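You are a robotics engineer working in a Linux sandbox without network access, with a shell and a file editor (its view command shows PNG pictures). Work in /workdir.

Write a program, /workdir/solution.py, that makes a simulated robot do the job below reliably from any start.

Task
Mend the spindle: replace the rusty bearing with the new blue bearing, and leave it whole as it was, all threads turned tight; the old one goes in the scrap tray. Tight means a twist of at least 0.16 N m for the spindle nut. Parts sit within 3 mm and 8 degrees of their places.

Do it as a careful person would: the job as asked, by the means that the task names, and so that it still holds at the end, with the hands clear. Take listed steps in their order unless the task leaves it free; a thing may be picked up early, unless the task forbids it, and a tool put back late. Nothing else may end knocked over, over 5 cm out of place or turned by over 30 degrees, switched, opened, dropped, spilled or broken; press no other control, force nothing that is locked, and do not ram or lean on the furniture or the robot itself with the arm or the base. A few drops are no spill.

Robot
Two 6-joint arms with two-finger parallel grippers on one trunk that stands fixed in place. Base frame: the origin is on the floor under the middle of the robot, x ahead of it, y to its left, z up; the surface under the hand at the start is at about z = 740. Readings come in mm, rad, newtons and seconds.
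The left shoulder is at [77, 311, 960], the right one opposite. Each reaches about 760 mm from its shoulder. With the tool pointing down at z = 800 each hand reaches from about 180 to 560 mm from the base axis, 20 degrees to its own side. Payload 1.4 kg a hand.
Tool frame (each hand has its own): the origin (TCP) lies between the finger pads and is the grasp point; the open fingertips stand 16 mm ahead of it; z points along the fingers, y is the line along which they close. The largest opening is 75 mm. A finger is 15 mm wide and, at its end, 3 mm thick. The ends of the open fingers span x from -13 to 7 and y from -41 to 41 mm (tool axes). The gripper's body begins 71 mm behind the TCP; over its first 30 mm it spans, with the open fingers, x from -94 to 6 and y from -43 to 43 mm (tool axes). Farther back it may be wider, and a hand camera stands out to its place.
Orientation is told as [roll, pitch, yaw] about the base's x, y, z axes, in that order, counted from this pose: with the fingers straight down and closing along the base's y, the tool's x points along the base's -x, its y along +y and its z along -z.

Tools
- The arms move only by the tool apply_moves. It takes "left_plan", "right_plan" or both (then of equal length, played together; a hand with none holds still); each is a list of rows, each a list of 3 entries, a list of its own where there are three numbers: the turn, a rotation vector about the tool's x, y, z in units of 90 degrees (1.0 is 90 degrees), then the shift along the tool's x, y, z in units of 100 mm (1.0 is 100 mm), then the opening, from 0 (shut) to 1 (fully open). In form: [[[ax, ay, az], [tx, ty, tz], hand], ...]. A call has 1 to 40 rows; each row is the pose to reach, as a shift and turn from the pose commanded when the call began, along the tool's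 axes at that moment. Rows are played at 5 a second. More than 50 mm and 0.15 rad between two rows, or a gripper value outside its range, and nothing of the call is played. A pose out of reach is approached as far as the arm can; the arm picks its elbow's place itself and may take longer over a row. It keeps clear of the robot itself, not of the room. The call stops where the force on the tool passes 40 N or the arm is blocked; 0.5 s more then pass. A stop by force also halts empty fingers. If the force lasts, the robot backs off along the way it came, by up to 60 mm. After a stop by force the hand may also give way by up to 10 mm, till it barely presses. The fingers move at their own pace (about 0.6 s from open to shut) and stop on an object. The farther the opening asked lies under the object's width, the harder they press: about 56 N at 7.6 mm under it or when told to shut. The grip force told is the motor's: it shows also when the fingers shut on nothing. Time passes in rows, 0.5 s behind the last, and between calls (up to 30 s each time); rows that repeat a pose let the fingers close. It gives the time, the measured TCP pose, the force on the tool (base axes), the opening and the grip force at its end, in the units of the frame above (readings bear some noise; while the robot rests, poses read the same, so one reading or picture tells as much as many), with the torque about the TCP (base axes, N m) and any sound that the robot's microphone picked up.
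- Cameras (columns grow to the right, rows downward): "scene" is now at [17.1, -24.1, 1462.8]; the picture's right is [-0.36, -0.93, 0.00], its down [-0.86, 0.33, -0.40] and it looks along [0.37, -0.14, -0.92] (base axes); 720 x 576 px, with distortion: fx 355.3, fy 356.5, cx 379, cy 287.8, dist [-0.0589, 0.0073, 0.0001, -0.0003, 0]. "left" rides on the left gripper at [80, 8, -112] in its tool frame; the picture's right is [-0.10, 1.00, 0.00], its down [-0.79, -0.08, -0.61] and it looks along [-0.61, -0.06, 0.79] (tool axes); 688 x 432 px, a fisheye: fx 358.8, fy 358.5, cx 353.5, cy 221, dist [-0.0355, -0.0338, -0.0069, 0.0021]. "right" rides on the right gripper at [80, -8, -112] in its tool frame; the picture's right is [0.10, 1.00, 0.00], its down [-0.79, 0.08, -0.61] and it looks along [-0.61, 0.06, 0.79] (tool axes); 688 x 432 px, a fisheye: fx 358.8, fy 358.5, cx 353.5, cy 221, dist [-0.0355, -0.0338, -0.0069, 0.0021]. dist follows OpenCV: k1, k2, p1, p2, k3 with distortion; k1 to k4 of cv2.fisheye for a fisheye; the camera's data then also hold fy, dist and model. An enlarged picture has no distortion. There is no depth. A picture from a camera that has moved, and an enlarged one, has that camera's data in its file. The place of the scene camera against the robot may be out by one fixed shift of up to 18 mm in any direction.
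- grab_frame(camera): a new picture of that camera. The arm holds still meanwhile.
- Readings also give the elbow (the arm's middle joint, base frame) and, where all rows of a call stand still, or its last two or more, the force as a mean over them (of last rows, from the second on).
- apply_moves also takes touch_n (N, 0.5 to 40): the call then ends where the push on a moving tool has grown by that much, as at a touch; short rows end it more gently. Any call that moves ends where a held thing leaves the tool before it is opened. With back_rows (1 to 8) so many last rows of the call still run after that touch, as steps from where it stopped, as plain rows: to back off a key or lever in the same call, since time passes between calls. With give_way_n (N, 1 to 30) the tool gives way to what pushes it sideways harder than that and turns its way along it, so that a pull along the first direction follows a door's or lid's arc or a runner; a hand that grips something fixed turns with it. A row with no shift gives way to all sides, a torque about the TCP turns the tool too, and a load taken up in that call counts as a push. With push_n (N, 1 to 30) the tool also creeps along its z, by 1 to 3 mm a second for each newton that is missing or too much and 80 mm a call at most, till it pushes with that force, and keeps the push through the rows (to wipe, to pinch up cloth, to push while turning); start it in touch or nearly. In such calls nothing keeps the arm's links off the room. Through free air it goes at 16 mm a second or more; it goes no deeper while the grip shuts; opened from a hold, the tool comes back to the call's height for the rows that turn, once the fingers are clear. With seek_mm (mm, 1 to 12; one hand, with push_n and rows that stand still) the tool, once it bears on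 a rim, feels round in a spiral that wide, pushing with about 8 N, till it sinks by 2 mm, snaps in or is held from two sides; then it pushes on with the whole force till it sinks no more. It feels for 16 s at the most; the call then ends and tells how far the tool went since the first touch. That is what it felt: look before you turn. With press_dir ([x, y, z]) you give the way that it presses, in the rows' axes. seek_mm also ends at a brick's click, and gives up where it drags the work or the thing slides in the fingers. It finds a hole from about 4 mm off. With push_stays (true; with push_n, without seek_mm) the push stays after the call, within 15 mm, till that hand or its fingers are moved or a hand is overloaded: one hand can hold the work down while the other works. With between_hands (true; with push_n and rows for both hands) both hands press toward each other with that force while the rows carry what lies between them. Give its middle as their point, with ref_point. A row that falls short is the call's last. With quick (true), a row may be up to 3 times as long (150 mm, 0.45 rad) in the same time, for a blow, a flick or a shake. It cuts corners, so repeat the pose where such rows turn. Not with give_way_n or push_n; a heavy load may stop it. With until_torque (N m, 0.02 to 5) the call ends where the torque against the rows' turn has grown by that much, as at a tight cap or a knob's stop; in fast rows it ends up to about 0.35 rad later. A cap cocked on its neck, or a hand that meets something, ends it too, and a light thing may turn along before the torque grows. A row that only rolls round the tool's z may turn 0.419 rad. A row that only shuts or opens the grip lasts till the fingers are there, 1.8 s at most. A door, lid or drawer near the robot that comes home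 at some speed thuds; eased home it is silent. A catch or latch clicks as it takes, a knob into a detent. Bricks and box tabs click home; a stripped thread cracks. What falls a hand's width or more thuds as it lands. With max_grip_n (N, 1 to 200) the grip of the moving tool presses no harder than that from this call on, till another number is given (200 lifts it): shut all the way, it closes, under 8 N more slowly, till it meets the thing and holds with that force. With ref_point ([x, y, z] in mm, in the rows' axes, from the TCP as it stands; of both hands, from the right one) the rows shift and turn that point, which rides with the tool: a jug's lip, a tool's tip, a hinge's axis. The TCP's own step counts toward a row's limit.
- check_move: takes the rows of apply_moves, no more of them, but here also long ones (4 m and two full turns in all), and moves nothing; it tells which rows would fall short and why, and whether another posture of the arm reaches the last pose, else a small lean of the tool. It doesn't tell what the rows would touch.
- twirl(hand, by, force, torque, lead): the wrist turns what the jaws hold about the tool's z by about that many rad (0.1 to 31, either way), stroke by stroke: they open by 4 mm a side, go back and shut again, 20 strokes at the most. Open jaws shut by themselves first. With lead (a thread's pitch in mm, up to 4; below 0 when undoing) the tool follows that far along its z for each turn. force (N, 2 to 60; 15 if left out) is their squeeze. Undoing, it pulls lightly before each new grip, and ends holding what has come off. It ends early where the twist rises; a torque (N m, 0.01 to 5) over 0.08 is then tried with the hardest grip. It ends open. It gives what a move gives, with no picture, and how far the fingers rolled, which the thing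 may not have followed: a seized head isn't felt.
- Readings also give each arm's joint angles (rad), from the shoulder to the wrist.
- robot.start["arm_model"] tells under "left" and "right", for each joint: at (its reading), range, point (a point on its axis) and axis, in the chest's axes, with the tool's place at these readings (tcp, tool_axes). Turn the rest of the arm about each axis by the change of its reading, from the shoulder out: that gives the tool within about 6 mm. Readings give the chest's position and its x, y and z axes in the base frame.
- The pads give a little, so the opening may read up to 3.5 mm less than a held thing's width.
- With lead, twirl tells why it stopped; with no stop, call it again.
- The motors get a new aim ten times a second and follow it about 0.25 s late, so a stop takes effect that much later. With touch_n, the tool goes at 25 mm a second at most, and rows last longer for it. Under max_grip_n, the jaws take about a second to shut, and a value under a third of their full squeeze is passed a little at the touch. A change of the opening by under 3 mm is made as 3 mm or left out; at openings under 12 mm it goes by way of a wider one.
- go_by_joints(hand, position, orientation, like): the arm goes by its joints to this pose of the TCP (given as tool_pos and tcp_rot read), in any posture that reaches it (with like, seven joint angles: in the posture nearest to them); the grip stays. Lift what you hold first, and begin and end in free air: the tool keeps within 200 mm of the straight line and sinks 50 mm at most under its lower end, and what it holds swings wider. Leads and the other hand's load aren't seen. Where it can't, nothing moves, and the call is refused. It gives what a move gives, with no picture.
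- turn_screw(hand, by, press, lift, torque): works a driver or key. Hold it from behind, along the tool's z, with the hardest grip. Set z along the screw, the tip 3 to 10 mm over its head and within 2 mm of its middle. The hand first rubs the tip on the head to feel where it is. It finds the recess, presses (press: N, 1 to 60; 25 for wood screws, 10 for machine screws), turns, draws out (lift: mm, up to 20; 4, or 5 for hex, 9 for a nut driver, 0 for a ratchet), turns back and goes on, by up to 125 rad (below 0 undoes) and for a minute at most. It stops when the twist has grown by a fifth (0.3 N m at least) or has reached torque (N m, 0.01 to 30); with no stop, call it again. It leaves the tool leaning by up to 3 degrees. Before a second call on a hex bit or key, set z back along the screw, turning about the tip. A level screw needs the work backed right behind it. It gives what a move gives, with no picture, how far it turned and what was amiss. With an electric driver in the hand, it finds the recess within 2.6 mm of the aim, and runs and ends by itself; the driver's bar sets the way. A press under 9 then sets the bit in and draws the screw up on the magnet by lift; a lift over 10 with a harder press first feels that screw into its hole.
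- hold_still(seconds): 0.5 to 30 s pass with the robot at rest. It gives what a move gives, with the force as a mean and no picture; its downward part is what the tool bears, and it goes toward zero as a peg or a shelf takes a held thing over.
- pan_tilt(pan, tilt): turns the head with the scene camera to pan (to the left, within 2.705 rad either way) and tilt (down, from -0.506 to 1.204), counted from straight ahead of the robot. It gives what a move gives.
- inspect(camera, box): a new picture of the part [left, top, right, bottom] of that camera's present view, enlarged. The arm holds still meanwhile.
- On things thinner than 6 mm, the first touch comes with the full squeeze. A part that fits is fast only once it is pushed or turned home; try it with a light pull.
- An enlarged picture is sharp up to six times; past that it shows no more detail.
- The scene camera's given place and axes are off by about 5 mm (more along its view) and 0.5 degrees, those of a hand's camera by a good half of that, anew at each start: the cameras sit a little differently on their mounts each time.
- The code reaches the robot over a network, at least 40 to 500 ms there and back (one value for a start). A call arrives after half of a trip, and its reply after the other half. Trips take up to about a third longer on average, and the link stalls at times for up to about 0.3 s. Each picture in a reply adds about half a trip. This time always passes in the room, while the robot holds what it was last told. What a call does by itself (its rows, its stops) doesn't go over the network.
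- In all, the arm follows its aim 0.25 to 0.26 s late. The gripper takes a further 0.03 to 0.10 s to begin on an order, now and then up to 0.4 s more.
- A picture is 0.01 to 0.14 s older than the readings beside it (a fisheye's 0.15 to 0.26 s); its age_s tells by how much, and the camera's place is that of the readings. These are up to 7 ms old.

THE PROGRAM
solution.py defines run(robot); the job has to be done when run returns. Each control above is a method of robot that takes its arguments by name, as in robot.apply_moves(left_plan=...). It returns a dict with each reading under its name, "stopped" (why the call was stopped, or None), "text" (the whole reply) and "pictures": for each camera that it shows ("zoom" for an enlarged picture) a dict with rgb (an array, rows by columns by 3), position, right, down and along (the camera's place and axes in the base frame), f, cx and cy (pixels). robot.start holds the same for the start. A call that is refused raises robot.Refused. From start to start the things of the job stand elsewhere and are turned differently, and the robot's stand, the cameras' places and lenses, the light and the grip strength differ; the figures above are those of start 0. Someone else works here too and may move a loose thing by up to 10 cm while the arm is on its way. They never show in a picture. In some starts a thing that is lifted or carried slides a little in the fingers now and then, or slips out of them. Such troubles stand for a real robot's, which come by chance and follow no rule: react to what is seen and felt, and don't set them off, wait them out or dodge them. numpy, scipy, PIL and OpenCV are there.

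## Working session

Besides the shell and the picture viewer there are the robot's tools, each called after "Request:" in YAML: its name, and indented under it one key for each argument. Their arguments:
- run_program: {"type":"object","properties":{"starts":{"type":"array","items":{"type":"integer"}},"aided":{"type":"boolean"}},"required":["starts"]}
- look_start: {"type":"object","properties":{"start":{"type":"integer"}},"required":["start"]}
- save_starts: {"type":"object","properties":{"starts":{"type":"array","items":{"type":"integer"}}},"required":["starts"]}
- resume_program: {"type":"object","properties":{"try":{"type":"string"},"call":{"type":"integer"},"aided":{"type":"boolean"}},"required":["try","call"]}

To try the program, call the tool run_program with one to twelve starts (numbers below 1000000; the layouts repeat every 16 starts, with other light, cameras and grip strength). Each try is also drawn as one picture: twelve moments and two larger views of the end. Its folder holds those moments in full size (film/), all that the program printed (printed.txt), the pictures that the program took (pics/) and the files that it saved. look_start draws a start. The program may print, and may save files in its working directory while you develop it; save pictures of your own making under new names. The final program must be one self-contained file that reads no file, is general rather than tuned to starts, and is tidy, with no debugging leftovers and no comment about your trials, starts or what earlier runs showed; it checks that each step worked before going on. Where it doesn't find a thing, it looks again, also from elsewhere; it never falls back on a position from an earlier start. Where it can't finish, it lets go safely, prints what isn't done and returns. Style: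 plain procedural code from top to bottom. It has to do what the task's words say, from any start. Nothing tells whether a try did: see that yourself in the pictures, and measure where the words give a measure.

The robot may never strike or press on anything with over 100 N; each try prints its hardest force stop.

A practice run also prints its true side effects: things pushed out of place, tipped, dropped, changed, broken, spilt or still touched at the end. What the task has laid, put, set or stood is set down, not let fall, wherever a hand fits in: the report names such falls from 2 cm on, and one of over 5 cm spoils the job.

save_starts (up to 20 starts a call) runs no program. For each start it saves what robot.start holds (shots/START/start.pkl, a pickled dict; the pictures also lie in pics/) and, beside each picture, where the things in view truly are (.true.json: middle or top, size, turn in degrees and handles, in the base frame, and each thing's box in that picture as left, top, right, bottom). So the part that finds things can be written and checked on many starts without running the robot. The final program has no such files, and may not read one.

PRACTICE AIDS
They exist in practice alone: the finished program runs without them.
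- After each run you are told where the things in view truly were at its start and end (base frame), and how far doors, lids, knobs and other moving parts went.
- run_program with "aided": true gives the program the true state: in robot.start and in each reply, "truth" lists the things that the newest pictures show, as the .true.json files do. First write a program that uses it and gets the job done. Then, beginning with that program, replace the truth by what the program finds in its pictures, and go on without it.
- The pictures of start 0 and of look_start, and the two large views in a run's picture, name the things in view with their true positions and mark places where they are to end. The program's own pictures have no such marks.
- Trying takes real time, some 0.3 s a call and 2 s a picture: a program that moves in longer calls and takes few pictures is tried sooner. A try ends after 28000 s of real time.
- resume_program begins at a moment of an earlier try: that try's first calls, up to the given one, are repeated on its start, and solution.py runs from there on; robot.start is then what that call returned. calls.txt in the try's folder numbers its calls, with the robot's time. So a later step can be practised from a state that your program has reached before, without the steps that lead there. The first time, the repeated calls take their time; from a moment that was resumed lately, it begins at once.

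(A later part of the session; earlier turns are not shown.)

View /tmp/a.png

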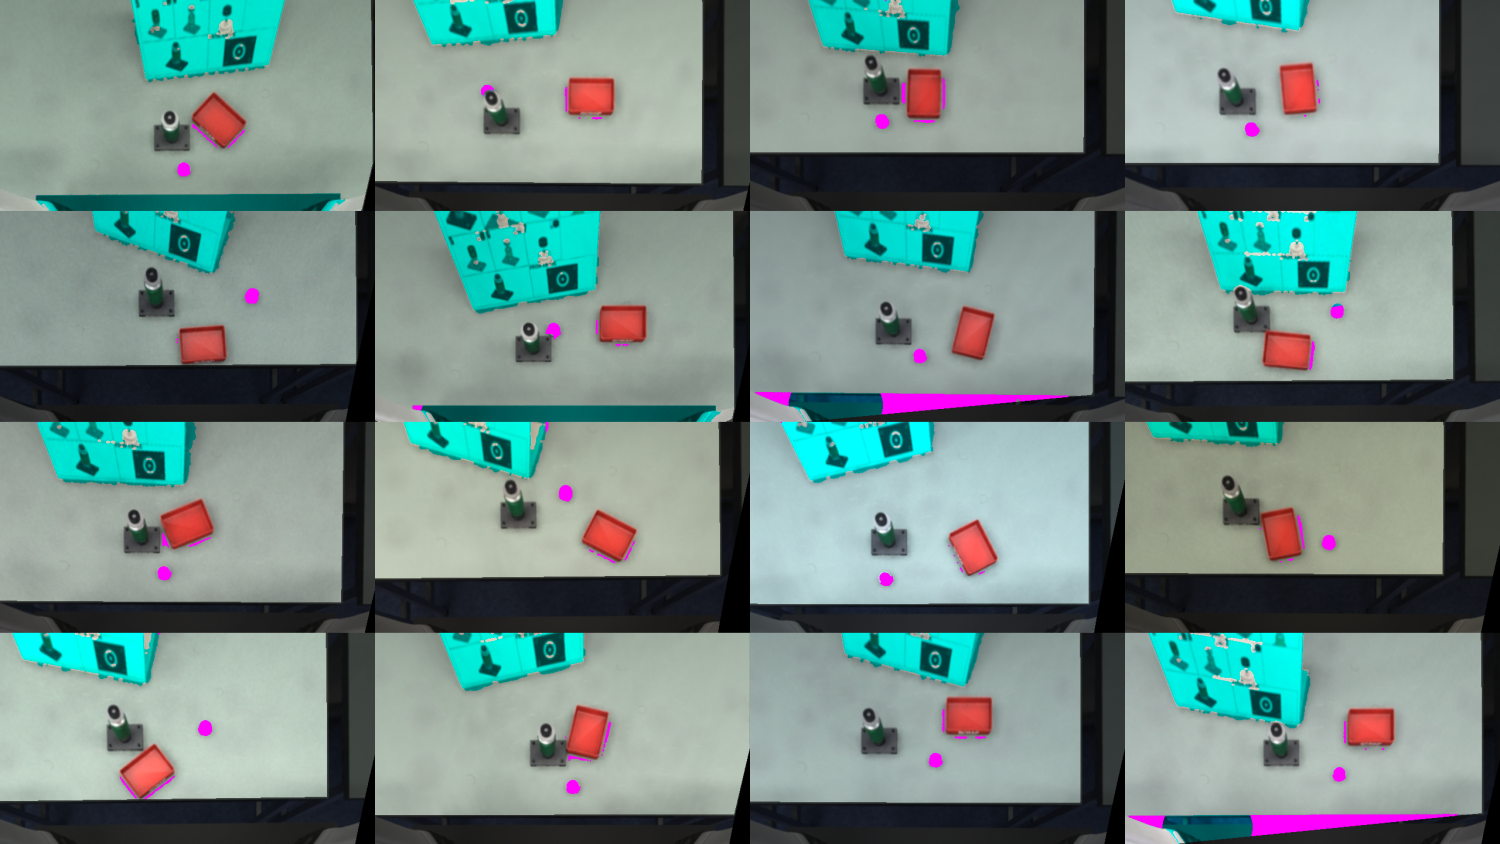

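```bash
cd /workdir/dev/src && wc -l *.py && cat a_vision.py
```

```text
  416 a_vision.py
  178 b_arm.py
  143 c_bench.py
  737 total
"""Mends the spindle: takes it apart, lays the rusty bearing in the scrap tray and builds it up with the new one.

The head camera maps the bench.  The hand cameras fit models of the parts to the edges in their pictures; the fixed
spindle serves as the landmark by which the arms' soft joints are corrected.
Lengths are in mm.  Poses are 4 x 4 matrices; a thing's pose has its origin in the middle of its foot, with z up.
"""
import cv2
import numpy as np
from numpy.linalg import inv, norm
from scipy.spatial import ConvexHull
from scipy.spatial.transform import Rotation


class Mishap(Exception):
    """A step went wrong in a way that another try may mend."""


class Unfinished(Exception):
    """The job can't go on."""


# ---------------------------------------------------------------- poses

UP = np.array([0.0, 0.0, 1.0])
DOWN = np.diag([-1.0, 1.0, -1.0])


def rigid(rotation=np.eye(3), shift=(0, 0, 0)):
    pose = np.eye(4)
    pose[:3, :3], pose[:3, 3] = rotation, shift
    return pose


def apply(pose, points):
    return np.asarray(points, float) @ pose[:3, :3].T + pose[:3, 3]


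def turn(vector):
    return Rotation.from_rotvec(vector).as_matrix()


def about(pivot, vector, shift=(0, 0, 0)):
    """The motion that turns about a pivot and then shifts."""
    rotation = turn(vector)
    return rigid(rotation, pivot - rotation @ pivot + shift)


def spun(pose, pivot, degrees, rise=0.0):
    return about(pivot, UP * np.radians(degrees), UP * rise) @ pose


def raised(pose, height):
    return rigid(shift=UP * height) @ pose


def facing(point, yaw, lean, tool_point=(0, 0, 0)):
    """The tool pose, fingers down and leaning forward, that brings a point of the tool to a point in the room."""
    rotation = Rotation.from_euler('xyz', [0, -lean, yaw], degrees=True).as_matrix() @ DOWN
    return rigid(rotation, point - rotation @ tool_point)


def heading(pose):
    return np.degrees(np.arctan2(-pose[0, 1], pose[1, 1]))


def tilt(pose):
    return np.degrees(np.arccos(np.clip(pose[2, 2], -1, 1)))


def wrapped(degrees, period=360):
    return (degrees + period / 2) % period - period / 2


def apart(a, b):
    return norm(a[:2] - b[:2])


def difference(goal, pose):
    return np.append(Rotation.from_matrix(goal[:3, :3] @ pose[:3, :3].T).as_rotvec(), goal[:3, 3] - pose[:3, 3])


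def line(start, goal, pace):
    gap = difference(goal, start)
    count = int(np.ceil(max(1, norm(gap[3:]) / pace, norm(gap[:3]) / 0.135)))
    return [about(start[:3, 3], gap[:3] * k / count, gap[3:] * k / count) @ start for k in range(1, count + 1)]


def arc(start, pivot, degrees, rise=0.0):
    count = int(np.ceil(max(1, abs(degrees) / 6.5)))
    return [spun(start, pivot, degrees * k / count, rise * k / count) for k in range(1, count + 1)]


# ---------------------------------------------------------------- models of the things

def shape(faces=(), rings=(), lines=(), hulls=()):
    """Turned faces (x, y, r0, z0, r1, z1), ring edges (x, y, r, z), straight edges, and the planes of convex blocks."""
    return {'faces': list(faces), 'rings': list(rings), 'lines': list(lines), 'hulls': list(hulls)}


def joined(*shapes):
    return {key: [item for one in shapes for item in one[key]] for key in shapes[0]}


def lathe(profile, rings, z=0.0, x=0.0, y=0.0):
    faces = [(x, y, a[0], a[1] + z, b[0], b[1] + z) for a, b in zip(profile, profile[1:])]
    return shape(faces, [(x, y, r, height + z) for r, height in rings])


def loop(points):
    return [(points[k - 1], points[k]) for k in range(len(points))]


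def two_flats(radius, half_width, z):
    angle = np.linspace(-1, 1, 5) * np.arcsin(half_width / radius)
    angle = np.append(angle, angle + np.pi)
    return np.column_stack([radius * np.cos(angle), radius * np.sin(angle), z + 0 * angle])


def box(xs, ys, zs):
    return np.array([(x, y, z) for x in xs for y in ys for z in zs], float)


def cylinder(radius, height):
    return np.array([(radius * np.cos(a), radius * np.sin(a), z) for a in np.arange(16) * np.pi / 8 for z in (0, height)])


def stand_shape():
    """The plate with its bolts and the bare shaft."""
    corners = np.array([(-1, -1), (1, -1), (1, 1), (-1, 1)]) * (41.45, 59.8)
    lines = [((*a, 2), (*a, 10)) for a in corners]
    for a, b in loop(corners):
        inset = 2.5 * (b - a) / norm(b - a)
        lines += [((*(a + inset), z), (*(b - inset), z)) for z in (0.4, 11.2)]
    plate = shape(lines=lines, hulls=[ConvexHull(box((-41.4, 41.4), (-59.75, 59.75), (0.45, 11.15))).equations])
    bolts = [lathe([(5.05, 12), (5.05, 15.6), (0, 15.6)], [(5.05, 12), (4.85, 15.6)], 0, x, y)
             for x in (-30, 30) for y in (-48, 48)]
    steps = [(22.95, 12), (22.95, 23.5), (18.93, 23.5), (18.93, 32.4), (13, 32.4), (13, 41.7), (9.9, 41.7),
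             (9.9, 88.35), (8.9, 89.4), (0, 89.4)]
    column = lathe(steps, [steps[k] for k in (0, 1, 2, 3, 5, 7, 8)])
    low, top = two_flats(8.35, 6.3, 89.4), two_flats(8.35, 6.3, 110.9)
    key = shape(lines=loop(top) + [(low[k], top[k]) for k in (0, 4, 5, 9)],
                hulls=[ConvexHull(np.vstack([low, top]) * (0.99, 0.99, 0.9995)).equations])
    thread = lathe([(5.9, 110.9), (5.9, 122.5), (4.95, SHAFT_TOP), (0, SHAFT_TOP)], [(4.95, SHAFT_TOP)])
    return joined(plate, *bolts, column, key, thread)


def bearing_shape(z=0.0):
    return lathe([(11, 12), (11, 0), (21, 0), (21, 11.2), (20.6, 12), (11, 12)],
                 [(21, 0.8), (21, 11.2), (17.7, 12), (12.85, 12), (11, 12), (11, 0), (17.7, 0), (12.85, 0)], z)


def spacer_shape(z=0.0):
    return lathe([(11, 24), (11, 0), (14, 0), (14, 23.6), (13.6, 24), (11, 24)],
                 [(14, 0.4), (14, 23.6), (11, 24), (11, 0)], z)


def housing_shape(z=0.0):
    return lathe([(21.3, 50), (21.3, 0.35), (26.95, 0.35), (26.95, 54.1), (26.2, 55.1), (17.6, 55.1), (17.6, 50), (21.3, 50)],
                 [(26.85, 0.35), (26.95, 54.1), (26.2, 55.1), (17.6, 55.1), (21.3, 0.35)], z)


def pulley_shape(z=0.0):
    wheel = lathe([(0, 0), (13, 0), (13, 6.9), (25, 6.9), (25, 8.9), (19, 12), (19, 18), (25, 21), (25, 23), (0, 23)],
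                  [(13, 0), (25, 6.9), (25, 8.9), (25, 21), (25, 23)], z)
    return joined(wheel, shape(lines=loop(two_flats(8.9, 6.8, z)) + loop(two_flats(8.9, 6.8, z + 23))))


def nut_shape(z=0.0):
    return lathe([(6.3, 13), (6.3, 0.2), (15.9, 0.2), (15.9, 12.8), (15, 13), (6.3, 13)],
                 [(15.9, 0.2), (15.9, 12.8), (6.3, 13), (6.3, 0.2)], z)


def finger_edges(width):
    ends = [((-10.2, -0.2, 8), (-43.4, 1.8, -29)), ((5, 0.3, 16), (-2, 0.3, 16)), ((6, 0.3, 16), (6, 2, 16)),
            ((7, 3.2, 12), (7, 7.6, -12.4)), ((7, 7.6, -12.4), (7.3, 21.9, -47))]
    return shape(lines=[(np.array(edge) + (0, width / 2, 0)) * (1, side, 1) for edge in ends for side in (-1, 1)])


def gripper_blocks(width):
    """The corners of convex blocks that enclose the fingers, the gripper's body and its camera."""
    tip, knee, root = box((-6, 7), (0, 3.5), [16.5]), box((-30, 8), (0, 8.5), [-12]), box((-80, 9), (1, 32), [-72])
    fingers = [(np.vstack(ends) + (0, width / 2, 0)) * (1, side, 1) for ends in ((tip, knee), (knee, root)) for side in (-1, 1)]
    return fingers + [box((-94, 9), (-70, 70), (-68, -100)), box((9, 110), (-30, 30), (-92, -135))]


def gripper_points(width):
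    """Points spread through the gripper's blocks, for checks of clearance."""
    points = []
    for corners in gripper_blocks(width):
        cube = corners[np.lexsort(corners.T)].reshape(2, 2, 2, 3)
        for axis in range(3):
            ends = np.take(cube, 0, axis), np.take(cube, 1, axis)
            cube = np.linspace(*ends, int(norm(ends[1] - ends[0], axis=-1).max() / 11) + 2, axis=axis)
        points.append(cube.reshape(-1, 3))
    return np.vstack(points)


SHAFT_TOP = 124.3
PITCH = 1.75
STAND = stand_shape()
STAND_BLOCKS = [box((-42, 42), (-60, 60), (0, 11.2)), cylinder(23, 33), cylinder(10, 111), cylinder(6, SHAFT_TOP)]
TRAY_FLOOR = 4.0
TRAY_BLOCKS = ([box((-75, 75), (-55, 55), (0, TRAY_FLOOR))]
               + [box((72 * side, 75 * side), (-55, 55), (0, 26)) for side in (-1, 1)]
               + [box((-75, 75), (52 * side, 55 * side), (0, 26)) for side in (-1, 1)])


def new_part(name, make, radius, height, seat, tips, gates):
    """A part of the spindle.  Its foot sits at the height of seat; the fingertips hold it at the height of tips over
    its foot; at the heights of gates it has to slip over a step of the shaft."""
    return {'name': name, 'make': make, 'body': make(), 'radius': radius, 'height': height, 'seat': seat, 'tips': tips,
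            'gates': gates, 'block': cylinder(radius, height), 'pose': None, 'seated': False, 'fallen': False, 'rusty': None}


def spindle_parts():
    """The parts from the bottom up."""
    return [new_part('lower bearing', bearing_shape, 21, 12, 42, 2, [89.4]),
            new_part('spacer', spacer_shape, 14, 24, 54, 3, [89.4]),
            new_part('upper bearing', bearing_shape, 21, 12, 78, 2, [89.4]),
            new_part('housing', housing_shape, 27, 55, 40, 27, [90]),
            new_part('pulley', pulley_shape, 25, 23, 90, 6.3, [SHAFT_TOP, 111]),
            new_part('nut', nut_shape, 16, 14, 114, 2, [])]


def middle(part):
    return apply(part['pose'], UP * part['height'] / 2)


# ---------------------------------------------------------------- fitting models to pictures

def camera_pose(picture):
    u, _, v = np.linalg.svd(np.array([picture['right'], picture['down'], picture['along']]).T)
    return rigid(u @ v, picture['position'])


def pixels(picture, points):
    """Where points given in the camera's axes show in its picture."""
    x, y, z = points[..., 0], points[..., 1], points[..., 2]
    k = picture.get('dist')
    if picture.get('model') == 'fisheye':
        radius = np.hypot(x, y) + 1e-9
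        angle = np.minimum(np.arctan2(radius, z), 1.35)
        scale = angle * np.polyval([k[3], k[2], k[1], k[0], 1], angle ** 2) / radius
    else:
        scale = 1 / np.maximum(z, 1.0)
        if k is not None:
            scale = scale * np.polyval([k[1], k[0], 1], (x * x + y * y) * scale ** 2)
    return np.stack([picture['f'] * x * scale + picture['cx'],
                     picture.get('fy', picture['f']) * y * scale + picture['cy']], -1)


def colours(picture, camera, points):
    """The picture's colours at a grid of points in the room; NaN where they lie outside it."""
    uv = pixels(picture, apply(inv(camera), points)).astype(np.float32)
    image = cv2.GaussianBlur(picture['rgb'].astype(np.float32), (0, 0), 0.7) + 4
    return cv2.remap(image, uv[..., 0], uv[..., 1], cv2.INTER_LINEAR, borderValue=[np.nan] * 3)


def hidden(points, eye, body):
    """Which points the body hides from the eye, all in the body's axes."""
    ray = eye - points
    near = 0.6 / norm(ray, axis=1)[:, None]
    hit = np.zeros(len(points), bool)
    with np.errstate(divide='ignore', invalid='ignore'):
        if body['faces']:
            x, y, r0, z0, r1, z1 = np.array(body['faces'], float).T
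            px, py, pz = points[:, :1] - x, points[:, 1:2] - y, points[:, 2:] - z0
            dx, dy, dz = ray[:, :1], ray[:, 1:2], ray[:, 2:]
            flat = z0 == z1
            t = -pz / dz
            r = np.hypot(px + t * dx, py + t * dy)
            hit |= (flat & (t > near) & (t < 1) & ((r - r0) * (r - r1) < 0)).any(1)
            slope = np.where(flat, 0, (r1 - r0) / (z1 - z0))
            r, dr = r0 + slope * pz, slope * dz
            a, b, c = dx * dx + dy * dy - dr * dr, px * dx + py * dy - r * dr, px * px + py * py - r * r
            root = np.sqrt(b * b - a * c - 1e-3 * np.abs(a))
            for t in ((-b - root) / a, (-b + root) / a):
                along = (pz + t * dz) / (z1 - z0)
                hit |= (~flat & (t > near) & (t < 1) & (along > 0) & (along < 1)).any(1)
        for planes in body['hulls']:
            rate = ray @ planes[:, :3].T
            t = -(points @ planes[:, :3].T + planes[:, 3]) / rate
            enter = np.maximum(np.where(rate < 0, t, -np.inf).max(1), near[:, 0])
            hit |= enter < np.minimum(np.where(rate >= 0, t, np.inf).min(1), 1)
    return hit


def in_sight(points, screens):
    """Which points no screen (a body and its pose) hides, all in the camera's axes."""
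    seen = np.ones(len(points), bool)
    for body, pose in screens:
        back = inv(pose)
        seen &= ~hidden(apply(back, points), back[:3, 3], body)
    return seen


def edge_points(body, eye, spacing):
    """Points on the body's edges and outlines, with the edges' directions."""
    points, tangents = [], []
    for x, y, r, z in body['rings']:
        angle = np.linspace(0, 2 * np.pi, max(12, int(2 * np.pi * r / spacing)), endpoint=False)
        cos, sin = np.cos(angle), np.sin(angle)
        points.append(np.stack([x + r * cos, y + r * sin, z + 0 * cos], 1))
        tangents.append(np.stack([-sin, cos, 0 * cos], 1))
    lines = list(body['lines'])
    for x, y, r0, z0, r1, z1 in body['faces']:
        away = np.hypot(eye[0] - x, eye[1] - y)
        if r0 == r1 and z1 - z0 > 3 and away > r0:
            for side in (-1, 1):
                angle = np.arctan2(eye[1] - y, eye[0] - x) + side * np.arccos(r0 / away)
                u, v = x + r0 * np.cos(angle), y + r0 * np.sin(angle)
                lines.append(((u, v, z0), (u, v, z1)))
    for a, b in np.array(lines, float):
        count = max(2, int(norm(b - a) / spacing))
        points.append(a + (np.arange(count)[:, None] + 0.5) / count * (b - a))
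        tangents.append(np.tile((b - a) / norm(b - a), (count, 1)))
    return np.vstack(points), np.vstack(tangents)


def visible_edges(picture, body, pose, screens, step):
    """The body's edge points that show, some pixels apart, in the camera's axes, with their pixels and normals."""
    spacing = step * max(norm(pose[:3, 3]), 80) / picture['f']
    points, tangents = edge_points(body, inv(pose)[:3, 3], spacing)
    points, tangents = apply(pose, points), tangents @ pose[:3, :3].T
    uv = pixels(picture, points)
    height, width = picture['rgb'].shape[:2]
    keep = (uv > 3).all(1) & (uv < (width - 4, height - 4)).all(1) & (points[:, 2] > 10)
    keep[keep] = in_sight(points[keep], [(body, pose), *screens])
    points, tangents, uv = points[keep], tangents[keep], uv[keep]
    along = pixels(picture, points + 0.1 * tangents) - uv
    along /= norm(along, axis=1)[:, None] + 1e-12
    return points, uv, along[:, ::-1] * (1, -1)


def gradients(picture, blur):
    """The colour gradient's tensor (xx, xy, yy) at every pixel."""
    store = picture.setdefault('gradients', {})
    if blur not in store:
        image = cv2.GaussianBlur(picture['rgb'].astype(np.float32), (0, 0), blur)
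        level = cv2.GaussianBlur(image.mean(2), (0, 0), 8)[..., None] + 0.3 * image.mean()
        gx, gy = (cv2.Sobel(image, cv2.CV_32F, *order, scale=blur / 8) / level for order in ((1, 0), (0, 1)))
        store[blur] = np.dstack([(gx * gx).mean(2), (gx * gy).mean(2), (gy * gy).mean(2)])
    return store[blur]


def edge_strength(picture, blur, uv, normals):
    """How sharply the picture changes across, and not along, each edge at the pixels uv (points by trials)."""
    uv = uv.astype(np.float32)
    xx, xy, yy = np.moveaxis(cv2.remap(gradients(picture, blur), uv[..., 0], uv[..., 1], cv2.INTER_LINEAR), -1, 0)
    nx, ny = normals[:, :1], normals[:, 1:]
    across = xx * nx * nx + 2 * xy * nx * ny + yy * ny * ny
    return np.sqrt(np.maximum(across - 3 * (xx + yy - across), 0))


def search(picture, body, pose, screens, reach):
    """The best shifts of the body's outline within so many pixels, as poses."""
    points, uv, normals = visible_edges(picture, body, pose, screens, 14)
    if len(points) < 12:
        return []
    steps = np.arange(-reach, reach + 1, max(2, reach / 40))
    grid = np.stack(np.meshgrid(steps, steps), -1).reshape(-1, 2)
    strength = edge_strength(picture, 2.5, uv[:, None] + grid, normals)
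    score = (strength / (strength + 0.03)).mean(0).reshape(len(steps), -1).astype(np.float32)
    peaks = np.flatnonzero(score >= cv2.dilate(score, np.ones((5, 5))))
    scale = points[:, 2].mean() / picture['f']
    return [rigid(shift=(*shift * scale, 0)) @ pose for shift in grid[peaks[np.argsort(-score.ravel()[peaks])[:3]]]]


def refine(picture, body, pose, prior, pivot, axes, spread, screens):
    """Draws the body's edges onto the picture's.  The pose may leave the prior by a turn about the pivot and a shift,
    both along the given axes, with the given spread.  Gives the pose and the share of edge points that were found."""
    for window in (14, 9, 6, 4, 3, 2, 2):
        points, uv, normals = visible_edges(picture, body, pose, screens, 7)
        if len(points) < 12:
            return pose, 0.0
        offsets = np.arange(-2 * window, 2 * window + 0.1, max(0.5, window / 8))
        trials = uv[:, None] + offsets[:, None] * normals[:, None]
        strength = edge_strength(picture, 2.5 if window > 6 else 1.2, trials, normals)
        before, here, after = strength[:, :-2], strength[:, 1:-1], strength[:, 2:]
        peak = (here > before) & (here >= after)
        between = np.where(peak, 0.5 * (after - before) / np.maximum(2 * here - before - after, 1e-9), 0)
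        found = offsets[1:-1] + (offsets[1] - offsets[0]) * between
        worth = peak * here ** 2 / (here ** 2 + 0.025 ** 2)
        motion = pose @ inv(prior)
        centre = apply(motion, pivot)
        state = np.append(Rotation.from_matrix(motion[:3, :3]).as_rotvec() @ axes, (centre - pivot) @ axes)
        moves = [np.cross(axis, points - centre) for axis in axes.T] + list(axes.T)
        slope = np.stack([((pixels(picture, points + 1e-4 * move) - uv) * normals).sum(1) * 1e4 for move in moves], 1)
        change, rows = np.zeros(6), np.arange(len(points))
        for _ in range(6):
            miss = found - (slope @ change)[:, None]
            match = worth / (1 + (miss / (0.6 * window)) ** 2) ** 2
            best = match.argmax(1)
            weight = match[rows, best] / (1.5 * window) ** 2
            change = np.linalg.solve(slope.T @ (weight[:, None] * slope) + np.diag(spread ** -2.0),
                                     slope.T @ (weight * found[rows, best]) - state / spread ** 2)
        pose = about(centre, axes @ change[:3], axes @ change[3:]) @ pose
    return pose, (worth * np.exp(-(miss / 2.0) ** 2)).max(1).sum() / max(len(points), 60)


def fit(picture, camera, body, guess, spread, screens=(), reach=0, pivot=None):
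    """The body's pose near a guess, and how well it shows (0 to 1).  The camera, the guess, the screens, the pivot and
    the spread of turn and shift are all given in one frame."""
    eye = inv(camera)
    prior, screens = eye @ guess, [(screen, eye @ pose) for screen, pose in screens]
    pivot = apply(eye, guess[:3, 3] if pivot is None else pivot)
    starts = [prior] + (search(picture, body, prior, screens, reach) if reach else [])
    pose, share = best_fit(refine(picture, body, start, prior, pivot, eye[:3, :3], np.array(spread), screens)
                           for start in starts)
    return camera @ pose, share


def best_fit(fits):
    return max(fits, key=lambda result: result[1], default=(None, 0.0))
```

```bash
cd /workdir/dev/src && cat b_arm.py c_bench.py; cat ../t_survey.py; cat ../surveys.py; ls .. 
```

```text
# ---------------------------------------------------------------- the arms

JOINTS = [0, 1, 3, 4, 5, 6]
JOINT_MARGINS = np.array([0.05, 0.05, 0.3, 0.04, 0.05, 0.05])
FRICTION = np.array([4, 11.5, 8.5, 5.5, 7.5, 6.5]) / 1000
SHAKE = np.outer([0, 2, -2, 1.7, -1.7, 1.4, -1.4, 1.1, -1.1, 0.8, -0.8, 0], FRICTION * (1, 1, -1, -1, 1, 1))
WIDEST = 75.0
GRIP_N = 40


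def arm_chain(start, side):
    model = start['arm_model'][side]
    chest = rigid(np.array(start['chest axes']).T, start['chest position'])
    axes = np.array(model['axis'])[JOINTS] @ chest[:3, :3].T
    tool = rigid(Rotation.from_matrix(np.array(model['tool_axes']).T).as_matrix(), model['tcp'])
    return {'points': apply(chest, np.array(model['point'])[JOINTS]), 'axes': axes / norm(axes, axis=1)[:, None],
            'at': np.array(model['at'])[JOINTS], 'range': np.array(model['range'])[JOINTS].T, 'tool': chest @ tool}


def forward(chain, joints):
    """The tool's pose, and how its turn and shift change with each joint."""
    pose, points, axes = np.eye(4), [], []
    rotations = turn(chain['axes'] * (joints - chain['at'])[:, None])
    for point, axis, rotation in zip(chain['points'], chain['axes'], rotations):
        points.append(pose[:3, :3] @ point + pose[:3, 3])
        axes.append(pose[:3, :3] @ axis)
        pose = pose @ rigid(rotation, point - rotation @ point)
    pose = pose @ chain['tool']
    return pose, np.hstack([axes, np.cross(axes, pose[:3, 3] - points)]).T


def inverse(chain, goal, joints):
    """The joints that give a pose, and how far (mm) they fall short of it."""
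    weight = np.array([250, 250, 250, 1, 1, 1.0])
    for _ in range(25):
        pose, slope = forward(chain, joints)
        gap, slope = difference(goal, pose) * weight, slope * weight[:, None]
        if norm(gap) < 0.01:
            break
        change = np.linalg.solve(slope.T @ slope + (4 + norm(gap) ** 2) * np.eye(6), slope.T @ gap)
        joints = np.clip(joints + change, *chain['range'])
    return joints, norm(gap)


def new_hand(robot, side):
    """A hand's state.  error: six offsets of the joints and a shift, from the readings to the true pose, with their
    covariance doubt; sag: how far the joints rest from their aim; mount: the camera's pose and held: the held part's
    pose, both in the tool's frame."""
    hand = {'side': side, 'chain': arm_chain(robot.start, side), 'opening': 1.0, 'part': None, 'held': None,
            'mount': None, 'parked': False, 'sag': np.zeros(6), 'error': np.zeros(9),
            'doubt': np.diag([0.01, 0.01, 0.01, 0.02, 0.03, 0.04, 10, 10, 10]) ** 2}
    note(hand, robot.start)
    hand['aim'] = hand['read']
    return hand


def note(hand, reply):
    side = hand['side']
    read = rigid(Rotation.from_euler('xyz', reply[side + '_tcp_rot']).as_matrix() @ DOWN, reply[side + '_tool_pos'])
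    joints = inverse(hand['chain'], read, np.array(reply[side + '_joint angles'])[JOINTS])[0]
    hand.update(read=read, joints=joints, width=reply[side + '_gripper_width'], twist=reply[side + '_wrist_torque'][2])


def true_pose(hand, joints):
    return rigid(shift=hand['error'][6:]) @ forward(hand['chain'], joints + hand['error'][:6])[0]


def where(hand):
    return true_pose(hand, hand['joints'])


def joints_for(hand, pose, joints):
    offsets, shift = hand['error'][:6], hand['error'][6:]
    joints, short = inverse(hand['chain'], rigid(shift=-shift) @ pose, joints + offsets)
    return joints - offsets, short


def reachable(hand, *poses):
    low, high = hand['chain']['range']
    joints = hand['chain']['at']
    for pose in poses:
        joints, short = joints_for(hand, pose, joints)
        if short > 0.5 or (joints < low + JOINT_MARGINS).any() or (joints > high - JOINT_MARGINS).any():
            return False
    return True


def outward(hand, point):
    """The heading from the hand's shoulder to a point."""
    x, y = point[:2] - hand['chain']['points'][0, :2]
    return np.degrees(np.arctan2(y, x))


def learn(hand, pose):
    """Corrects the hand's error by a seen pose of the tool (a Kalman step)."""
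    slope = np.hstack([forward(hand['chain'], hand['joints'] + hand['error'][:6])[1], np.eye(6)[:, 3:]])
    doubt = hand['doubt'] + np.diag([0.0015] * 6 + [0.5] * 3) ** 2
    gain = doubt @ slope.T @ inv(slope @ doubt @ slope.T + np.diag([0.002] * 3 + [0.2] * 3) ** 2)
    hand['error'] = hand['error'] + gain @ difference(pose, where(hand))
    hand['doubt'] = doubt - gain @ slope @ doubt


def send(robot, hand, aims, openings, **options):
    """Plays one call of rows.  Tells whether it was stopped, and notices a part that has left the fingers."""
    rows = []
    for aim, opening in zip(aims, openings):
        change = inv(hand['aim']) @ aim
        spin = Rotation.from_matrix(change[:3, :3]).as_rotvec() / (np.pi / 2)
        rows.append([spin.tolist(), (change[:3, 3] / 100).tolist(), float(opening)])
    reply = robot.apply_moves(**{hand['side'] + '_plan': rows}, **options)
    note(hand, reply)
    hand['aim'] = hand['read'] if reply['stopped'] else aims[-1]
    part = hand['part']
    if part and (hand['width'] < 2 * part['radius'] - 8 or 'left the tool' in (reply['stopped'] or '')):
        part.update(pose=where(hand) @ hand['held'], fallen=True)
        hand['part'] = None
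        raise Mishap(f"the {part['name']} slipped out of the fingers")
    return bool(reply['stopped'])


def play(robot, hand, poses, shake=False, **options):
    """Leads the tool through true poses, each joint aimed ahead by its friction and sag.  A fading shake at the end
    frees the joints of their friction.  Tells whether a stop that was asked for came."""
    chain, joints = hand['chain'], hand['joints']
    lead = np.clip(inverse(chain, hand['aim'], joints)[0] - joints - hand['sag'], -FRICTION, FRICTION)
    targets = []
    for pose in poses:
        before, joints = joints, joints_for(hand, pose, joints)[0]
        lead = np.clip(lead + 8 * (joints - before), -FRICTION, FRICTION)
        targets.append(joints + lead)
    if shake:
        targets[-1:] = joints + SHAKE
    aims = [hand['aim']]
    for target in targets:
        aims += line(aims[-1], forward(chain, target + hand['sag'])[0], 45)
    for first in range(1, len(aims), 40):
        if send(robot, hand, aims[first:first + 40], [hand['opening']] * 40, **options):
            if not options:
                raise Mishap(f"the {hand['side']} hand met something")
            return True
    return False


def move(robot, hand, goal, pace=12, shake=False):
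    play(robot, hand, line(where(hand), goal, pace), shake)


def settle(robot, hand, goal, near=1.0, pace=8):
    """Brings the tool to a pose in free air, to within about so many mm."""
    for attempt in range(9):
        move(robot, hand, goal, pace, shake=True)
        miss = norm(difference(goal, where(hand)) * (60, 60, 30, 1, 1, 0.6))
        gap = joints_for(hand, goal, hand['joints'])[0] - hand['joints']
        hand['sag'] = np.clip(hand['sag'] + (0.7 if miss > 3 else 0.35) * gap, -2.5 * FRICTION, 2.5 * FRICTION)
        if miss < near * (1 + 0.15 * attempt):
            return
    if miss > 5:
        raise Mishap(f"the {hand['side']} hand doesn't get to its place")


def touch_down(robot, hand, goal):
    """Lowers the tool through a pose, in steps that press with a few newtons at most, until it is borne."""
    for _ in range(8):
        before = where(hand)[2, 3]
        move(robot, hand, raised(goal, min(before, goal[2, 3]) - 6 - goal[2, 3]), 4, shake=True)
        if before - where(hand)[2, 3] < 1.5:
            return
    raise Mishap('nothing bears the part')


def jaws(robot, hand, width, grip=GRIP_N):
    """Eases the arm where it stands, then opens or shuts the fingers."""
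    before, hand['opening'] = hand['opening'], min(1.0, width / WIDEST)
    aim = forward(hand['chain'], hand['joints'] + hand['sag'])[0]
    aims = line(hand['aim'], aim, 45)
    send(robot, hand, aims + [aim] * 2, [before] * len(aims) + [hand['opening']] * 2, max_grip_n=grip)


# ---------------------------------------------------------------- the map of the bench

CELL = 2.0
MAP_CORNER = np.array([130.0, -640.0])
MAP = MAP_CORNER + CELL * np.moveaxis(np.mgrid[:360, :640], 0, -1)
ROUGH_LEVEL = 740.0


def map_at(level):
    return np.dstack([MAP, np.full(MAP.shape[:2], level)])


def look_up(grid, points):
    index = np.clip(np.round((points[..., :2] - MAP_CORNER) / CELL).astype(int), 0, np.array(grid.shape) - 1)
    return grid[index[..., 0], index[..., 1]]


def footprint(points):
    """The cells within the convex outline of points."""
    corners = np.round((points[:, :2] - MAP_CORNER) / CELL).astype(np.int32)[:, ::-1].copy()
    return cv2.fillConvexPoly(np.zeros(MAP.shape[:2], np.uint8), cv2.convexHull(corners), 1) > 0


def disc(radius):
    size = 2 * int(radius / CELL) + 1
    return cv2.getStructuringElement(cv2.MORPH_ELLIPSE, (size, size))


def grown(mask, radius):
    return cv2.dilate(mask.astype(np.uint8), disc(radius)) > 0


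def shrunk(mask, radius):
    return ~grown(~mask, radius)


def depth_in(mask):
    return CELL * cv2.distanceTransform(mask.astype(np.uint8), cv2.DIST_L2, 5)


def patches(mask, least):
    """The mask's connected patches of at least that area, the largest first."""
    _, labels, stats, _ = cv2.connectedComponentsWithStats(mask.astype(np.uint8))
    areas = stats[1:, cv2.CC_STAT_AREA] * CELL ** 2
    return [labels == k + 1 for k in np.argsort(-areas) if areas[k] >= least]


def blocks(job, but=None):
    """The corners of convex blocks round all that is known to stand on the bench."""
    found = [apply(job['place'], block) for block in STAND_BLOCKS]
    if job['tray'] is not None:
        found += [apply(job['tray'], block) for block in TRAY_BLOCKS]
    held = [hand['part'] for hand in job['hands']]
    for part in job['parts']:
        if part['pose'] is not None and not part['fallen'] and not any(part is other for other in held + [but]):
            found.append(apply(part['pose'], part['block']))
    return found


def heights(job, margin, but=None):
    """How high it is at every cell, each thing widened by a margin.  Large unknown things count as steep hills."""
    grid = job['level'] + np.minimum(3 * depth_in(job['tall']), 300)
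    for block in blocks(job, but):
        grid = np.maximum(grid, footprint(block) * block[:, 2].max())
    return cv2.dilate(grid.astype(np.float32), disc(margin))


def shortfall(grid, pose, points):
    """How far a pose would have to rise for points that ride with it to clear the map."""
    points = apply(pose, points)
    return (look_up(grid, points) - points[:, 2]).max()


def bare_bench(image):
    """The cells that show the bench's own colour, whose brightness may drift slowly across the map."""
    image = np.log(image)
    before_robot = (np.abs(MAP - (470, 0)) < (140, 400)).all(2)
    usual = np.nanmedian(image[before_robot], axis=0)
    for limit in (0.2, 0.2, 0.18):
        bare = (np.abs(image - usual) < limit).all(2) & (np.ptp(image - usual, axis=2) < 0.11)
        weight = cv2.GaussianBlur(bare.astype(np.float32), (0, 0), 25)[..., None]
        usual = cv2.GaussianBlur(np.where(bare[..., None], image, 0), (0, 0), 25) / (weight + 1e-9)
    return bare


def find_tray(job, picture, camera):
    """Notes the tray's pose if all of it shows in the picture."""
    red, green, blue = np.moveaxis(colours(picture, camera, map_at(job['level'] + 13)), -1, 0)
    for patch in patches(grown((red > 1.7 * green) & (red > 1.7 * blue), 2), 9000):
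        centre, size, angle = cv2.minAreaRect(MAP[patch].astype(np.float32))
        if 145 < max(size) < 200 and 105 < min(size) < 160:
            yaw = angle if size[0] > size[1] else angle + 90
            job['tray'] = rigid(turn(UP * np.radians(yaw)), (*centre, job['level']))
            return True
    return False


def map_bench(job, picture):
    """Notes the tray, the bare bench and large things such as the leaflet; gives the places of small unknown things."""
    camera = camera_pose(picture)
    find_tray(job, picture, camera)
    image = colours(picture, camera, map_at(job['level']))
    bare = bare_bench(image)
    pieces = patches(shrunk(bare, 4), 20000)
    if not pieces:
        return []
    bench = footprint(MAP[pieces[0]])
    unknown = bench & ~bare & np.isfinite(image[..., 0])
    eye = camera[:3, 3]
    for block in blocks(job):
        shadow = eye + (block - eye) * (eye[2] - job['level']) / (eye[2] - block[:, 2:])
        unknown &= ~grown(footprint(shadow), 7)
    unknown = shrunk(grown(unknown, 4), 4)
    job['tall'] = unknown & grown(shrunk(unknown, 40), 90)
    job['bench'], job['bare'] = bench, bench & ~grown(shrunk(unknown, 2), 2)
    small = shrunk(unknown & ~grown(job['tall'], 6), 2)
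    return [np.append(MAP[patch].mean(0), job['level'] + 8) for patch in patches(small, 40)]


def scene_picture(robot):
    return robot.grab_frame(camera='scene')['pictures']['scene']


def find_spindle(job, picture):
    """Tries the spindle's model on enlarged pictures of the green things in view, the nearest first."""
    camera = camera_pose(picture)
    red, green, blue = np.moveaxis(colours(picture, camera, map_at(ROUGH_LEVEL + 65)), -1, 0)
    spots = [MAP[patch].mean(0) for patch in patches((green > 1.6 * red) & (green > 1.15 * blue), 500)]
    body = joined(STAND, *[part['make'](part['seat']) for part in job['parts'] if part['seated']])
    size = np.array(picture['rgb'].shape[1::-1])
    for x, y in sorted(spots, key=norm)[:4]:
        pixel = pixels(picture, apply(inv(camera), (x, y, ROUGH_LEVEL + 50)))
        corner = np.clip(pixel - size / 10, 0, size * 0.8).astype(int)
        zoom = job['robot'].inspect(camera='scene', box=[*corner.tolist(), *(corner + size // 5).tolist()])['pictures']['zoom']
        guesses = [rigid(turn(UP * yaw), (x + 5, y, ROUGH_LEVEL)) for yaw in np.radians(np.arange(-80, 100, 20))]
        pose, share = best_fit(fit(zoom, camera_pose(zoom), body, guess, [0.01, 0.01, 0.2, 20, 20, 20], reach=60)
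                               for guess in guesses)
        if share > 0.45:
            job['place'], job['level'] = rigid(turn(UP * np.radians(heading(pose))), pose[:3, 3]), pose[2, 3]
            return True
    return False


import sys,time
exec(''.join(open(f'/workdir/dev/src/{n}.py').read() for n in ('a_vision','b_arm','c_bench')))
from surveys import *
from dbg import mont
np.set_printoptions(precision=1,suppress=True,linewidth=170)
class R:
    def inspect(self,camera,box):
        # pick the stored zoom that holds the box
        c=np.array([(box[0]+box[2])/2,(box[1]+box[3])/2])
        for i,b in ((4,(240,200,480,392)),(2,(60,120,420,408)),(3,(300,120,660,408))):
            if b[0]+35<c[0]<b[2]-35 and b[1]+35<c[1]<b[3]-35: return {'pictures':{'zoom':self.p[i]}}
        return {'pictures':{'zoom':self.p[1]}}
ims=[]
for s in range(16):
    r=R(); r.p=survey(s); t=time.time()
    parts=spindle_parts()
    for p in parts: p['seated']=True
    job=dict(robot=r,parts=parts,tray=None,hands=[])
    bf=best_fit
    def best_fit(f,bf=bf):
        global last; last=bf(f); return last
    ok=find_spindle(job,r.p[0]); best_fit=bf
    for p in parts: p['pose']=raised(job['place'],p['seat'])
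    sp=map_bench(job,r.p[0])
    print(s,ok,round(last[1],2),job['place'][:3,3]-(*SP[s],740),round(heading(job['place']),1),'tray',job['tray'][:2,3]-TR[s][:2],round(wrapped(heading(job['tray'])-TR[s][2],180),1),[x[:2]-BL[s] for x in sp],round(time.time()-t,1))
    im=np.nan_to_num(colours(r.p[0],camera_pose(r.p[0]),map_at(job['level']))).clip(0,255).astype(np.uint8)
    im[job['tall'],0]=0; im[~job['bench']]//=3; im[job['bench']&~job['bare']&~job['tall']]=(255,0,255)
    ims.append(im[::-1,::-1])
mont(ims,4)
import pickle,glob,os
def survey(s):
    f=sorted(glob.glob(f'/workdir/runs/02[123]_start{s}/survey.pkl'))[-1]
    return pickle.load(open(f,'rb'))[0]
SP={0:(380,50),1:(430,200),2:(530,200),3:(480,250),4:(530,100),5:(380,100),6:(430,150),7:(480,200),8:(430,150),9:(530,150),10:(430,150),11:(530,250),12:(480,200),13:(430,50),14:(480,200),15:(430,100)}
BL={0:(273,11),1:(526,247),2:(427,198),3:(386,203),4:(556,-224),5:(445,32),6:(349,61),7:(507,-89),8:(319,76),9:(604,-10),10:(307,163),11:(429,-46),12:(509,-71),13:(317,-33),14:(417,10),15:(358,-95)}
TR={0:(432,-107,-133),1:(510,-100,-90),2:(514,55,179),3:(516,45,-175),4:(385,-54,-86),5:(460,-200,-90),6:(422,-117,-13),7:(369,81,84),8:(477,-2,113),9:(452,-153,62),10:(406,-132,-153),11:(449,113,-169),12:(361,125,-53),13:(494,-81,-13),14:(560,-100,-90),15:(510,-200,-90)}
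base0.py
bundle.py
cam.py
dbg.py
geo.py
kin.py
kin2.py
lib1.py
lib2.py
mk.sh
src
surveys.py
t_survey.py
vis.py
```

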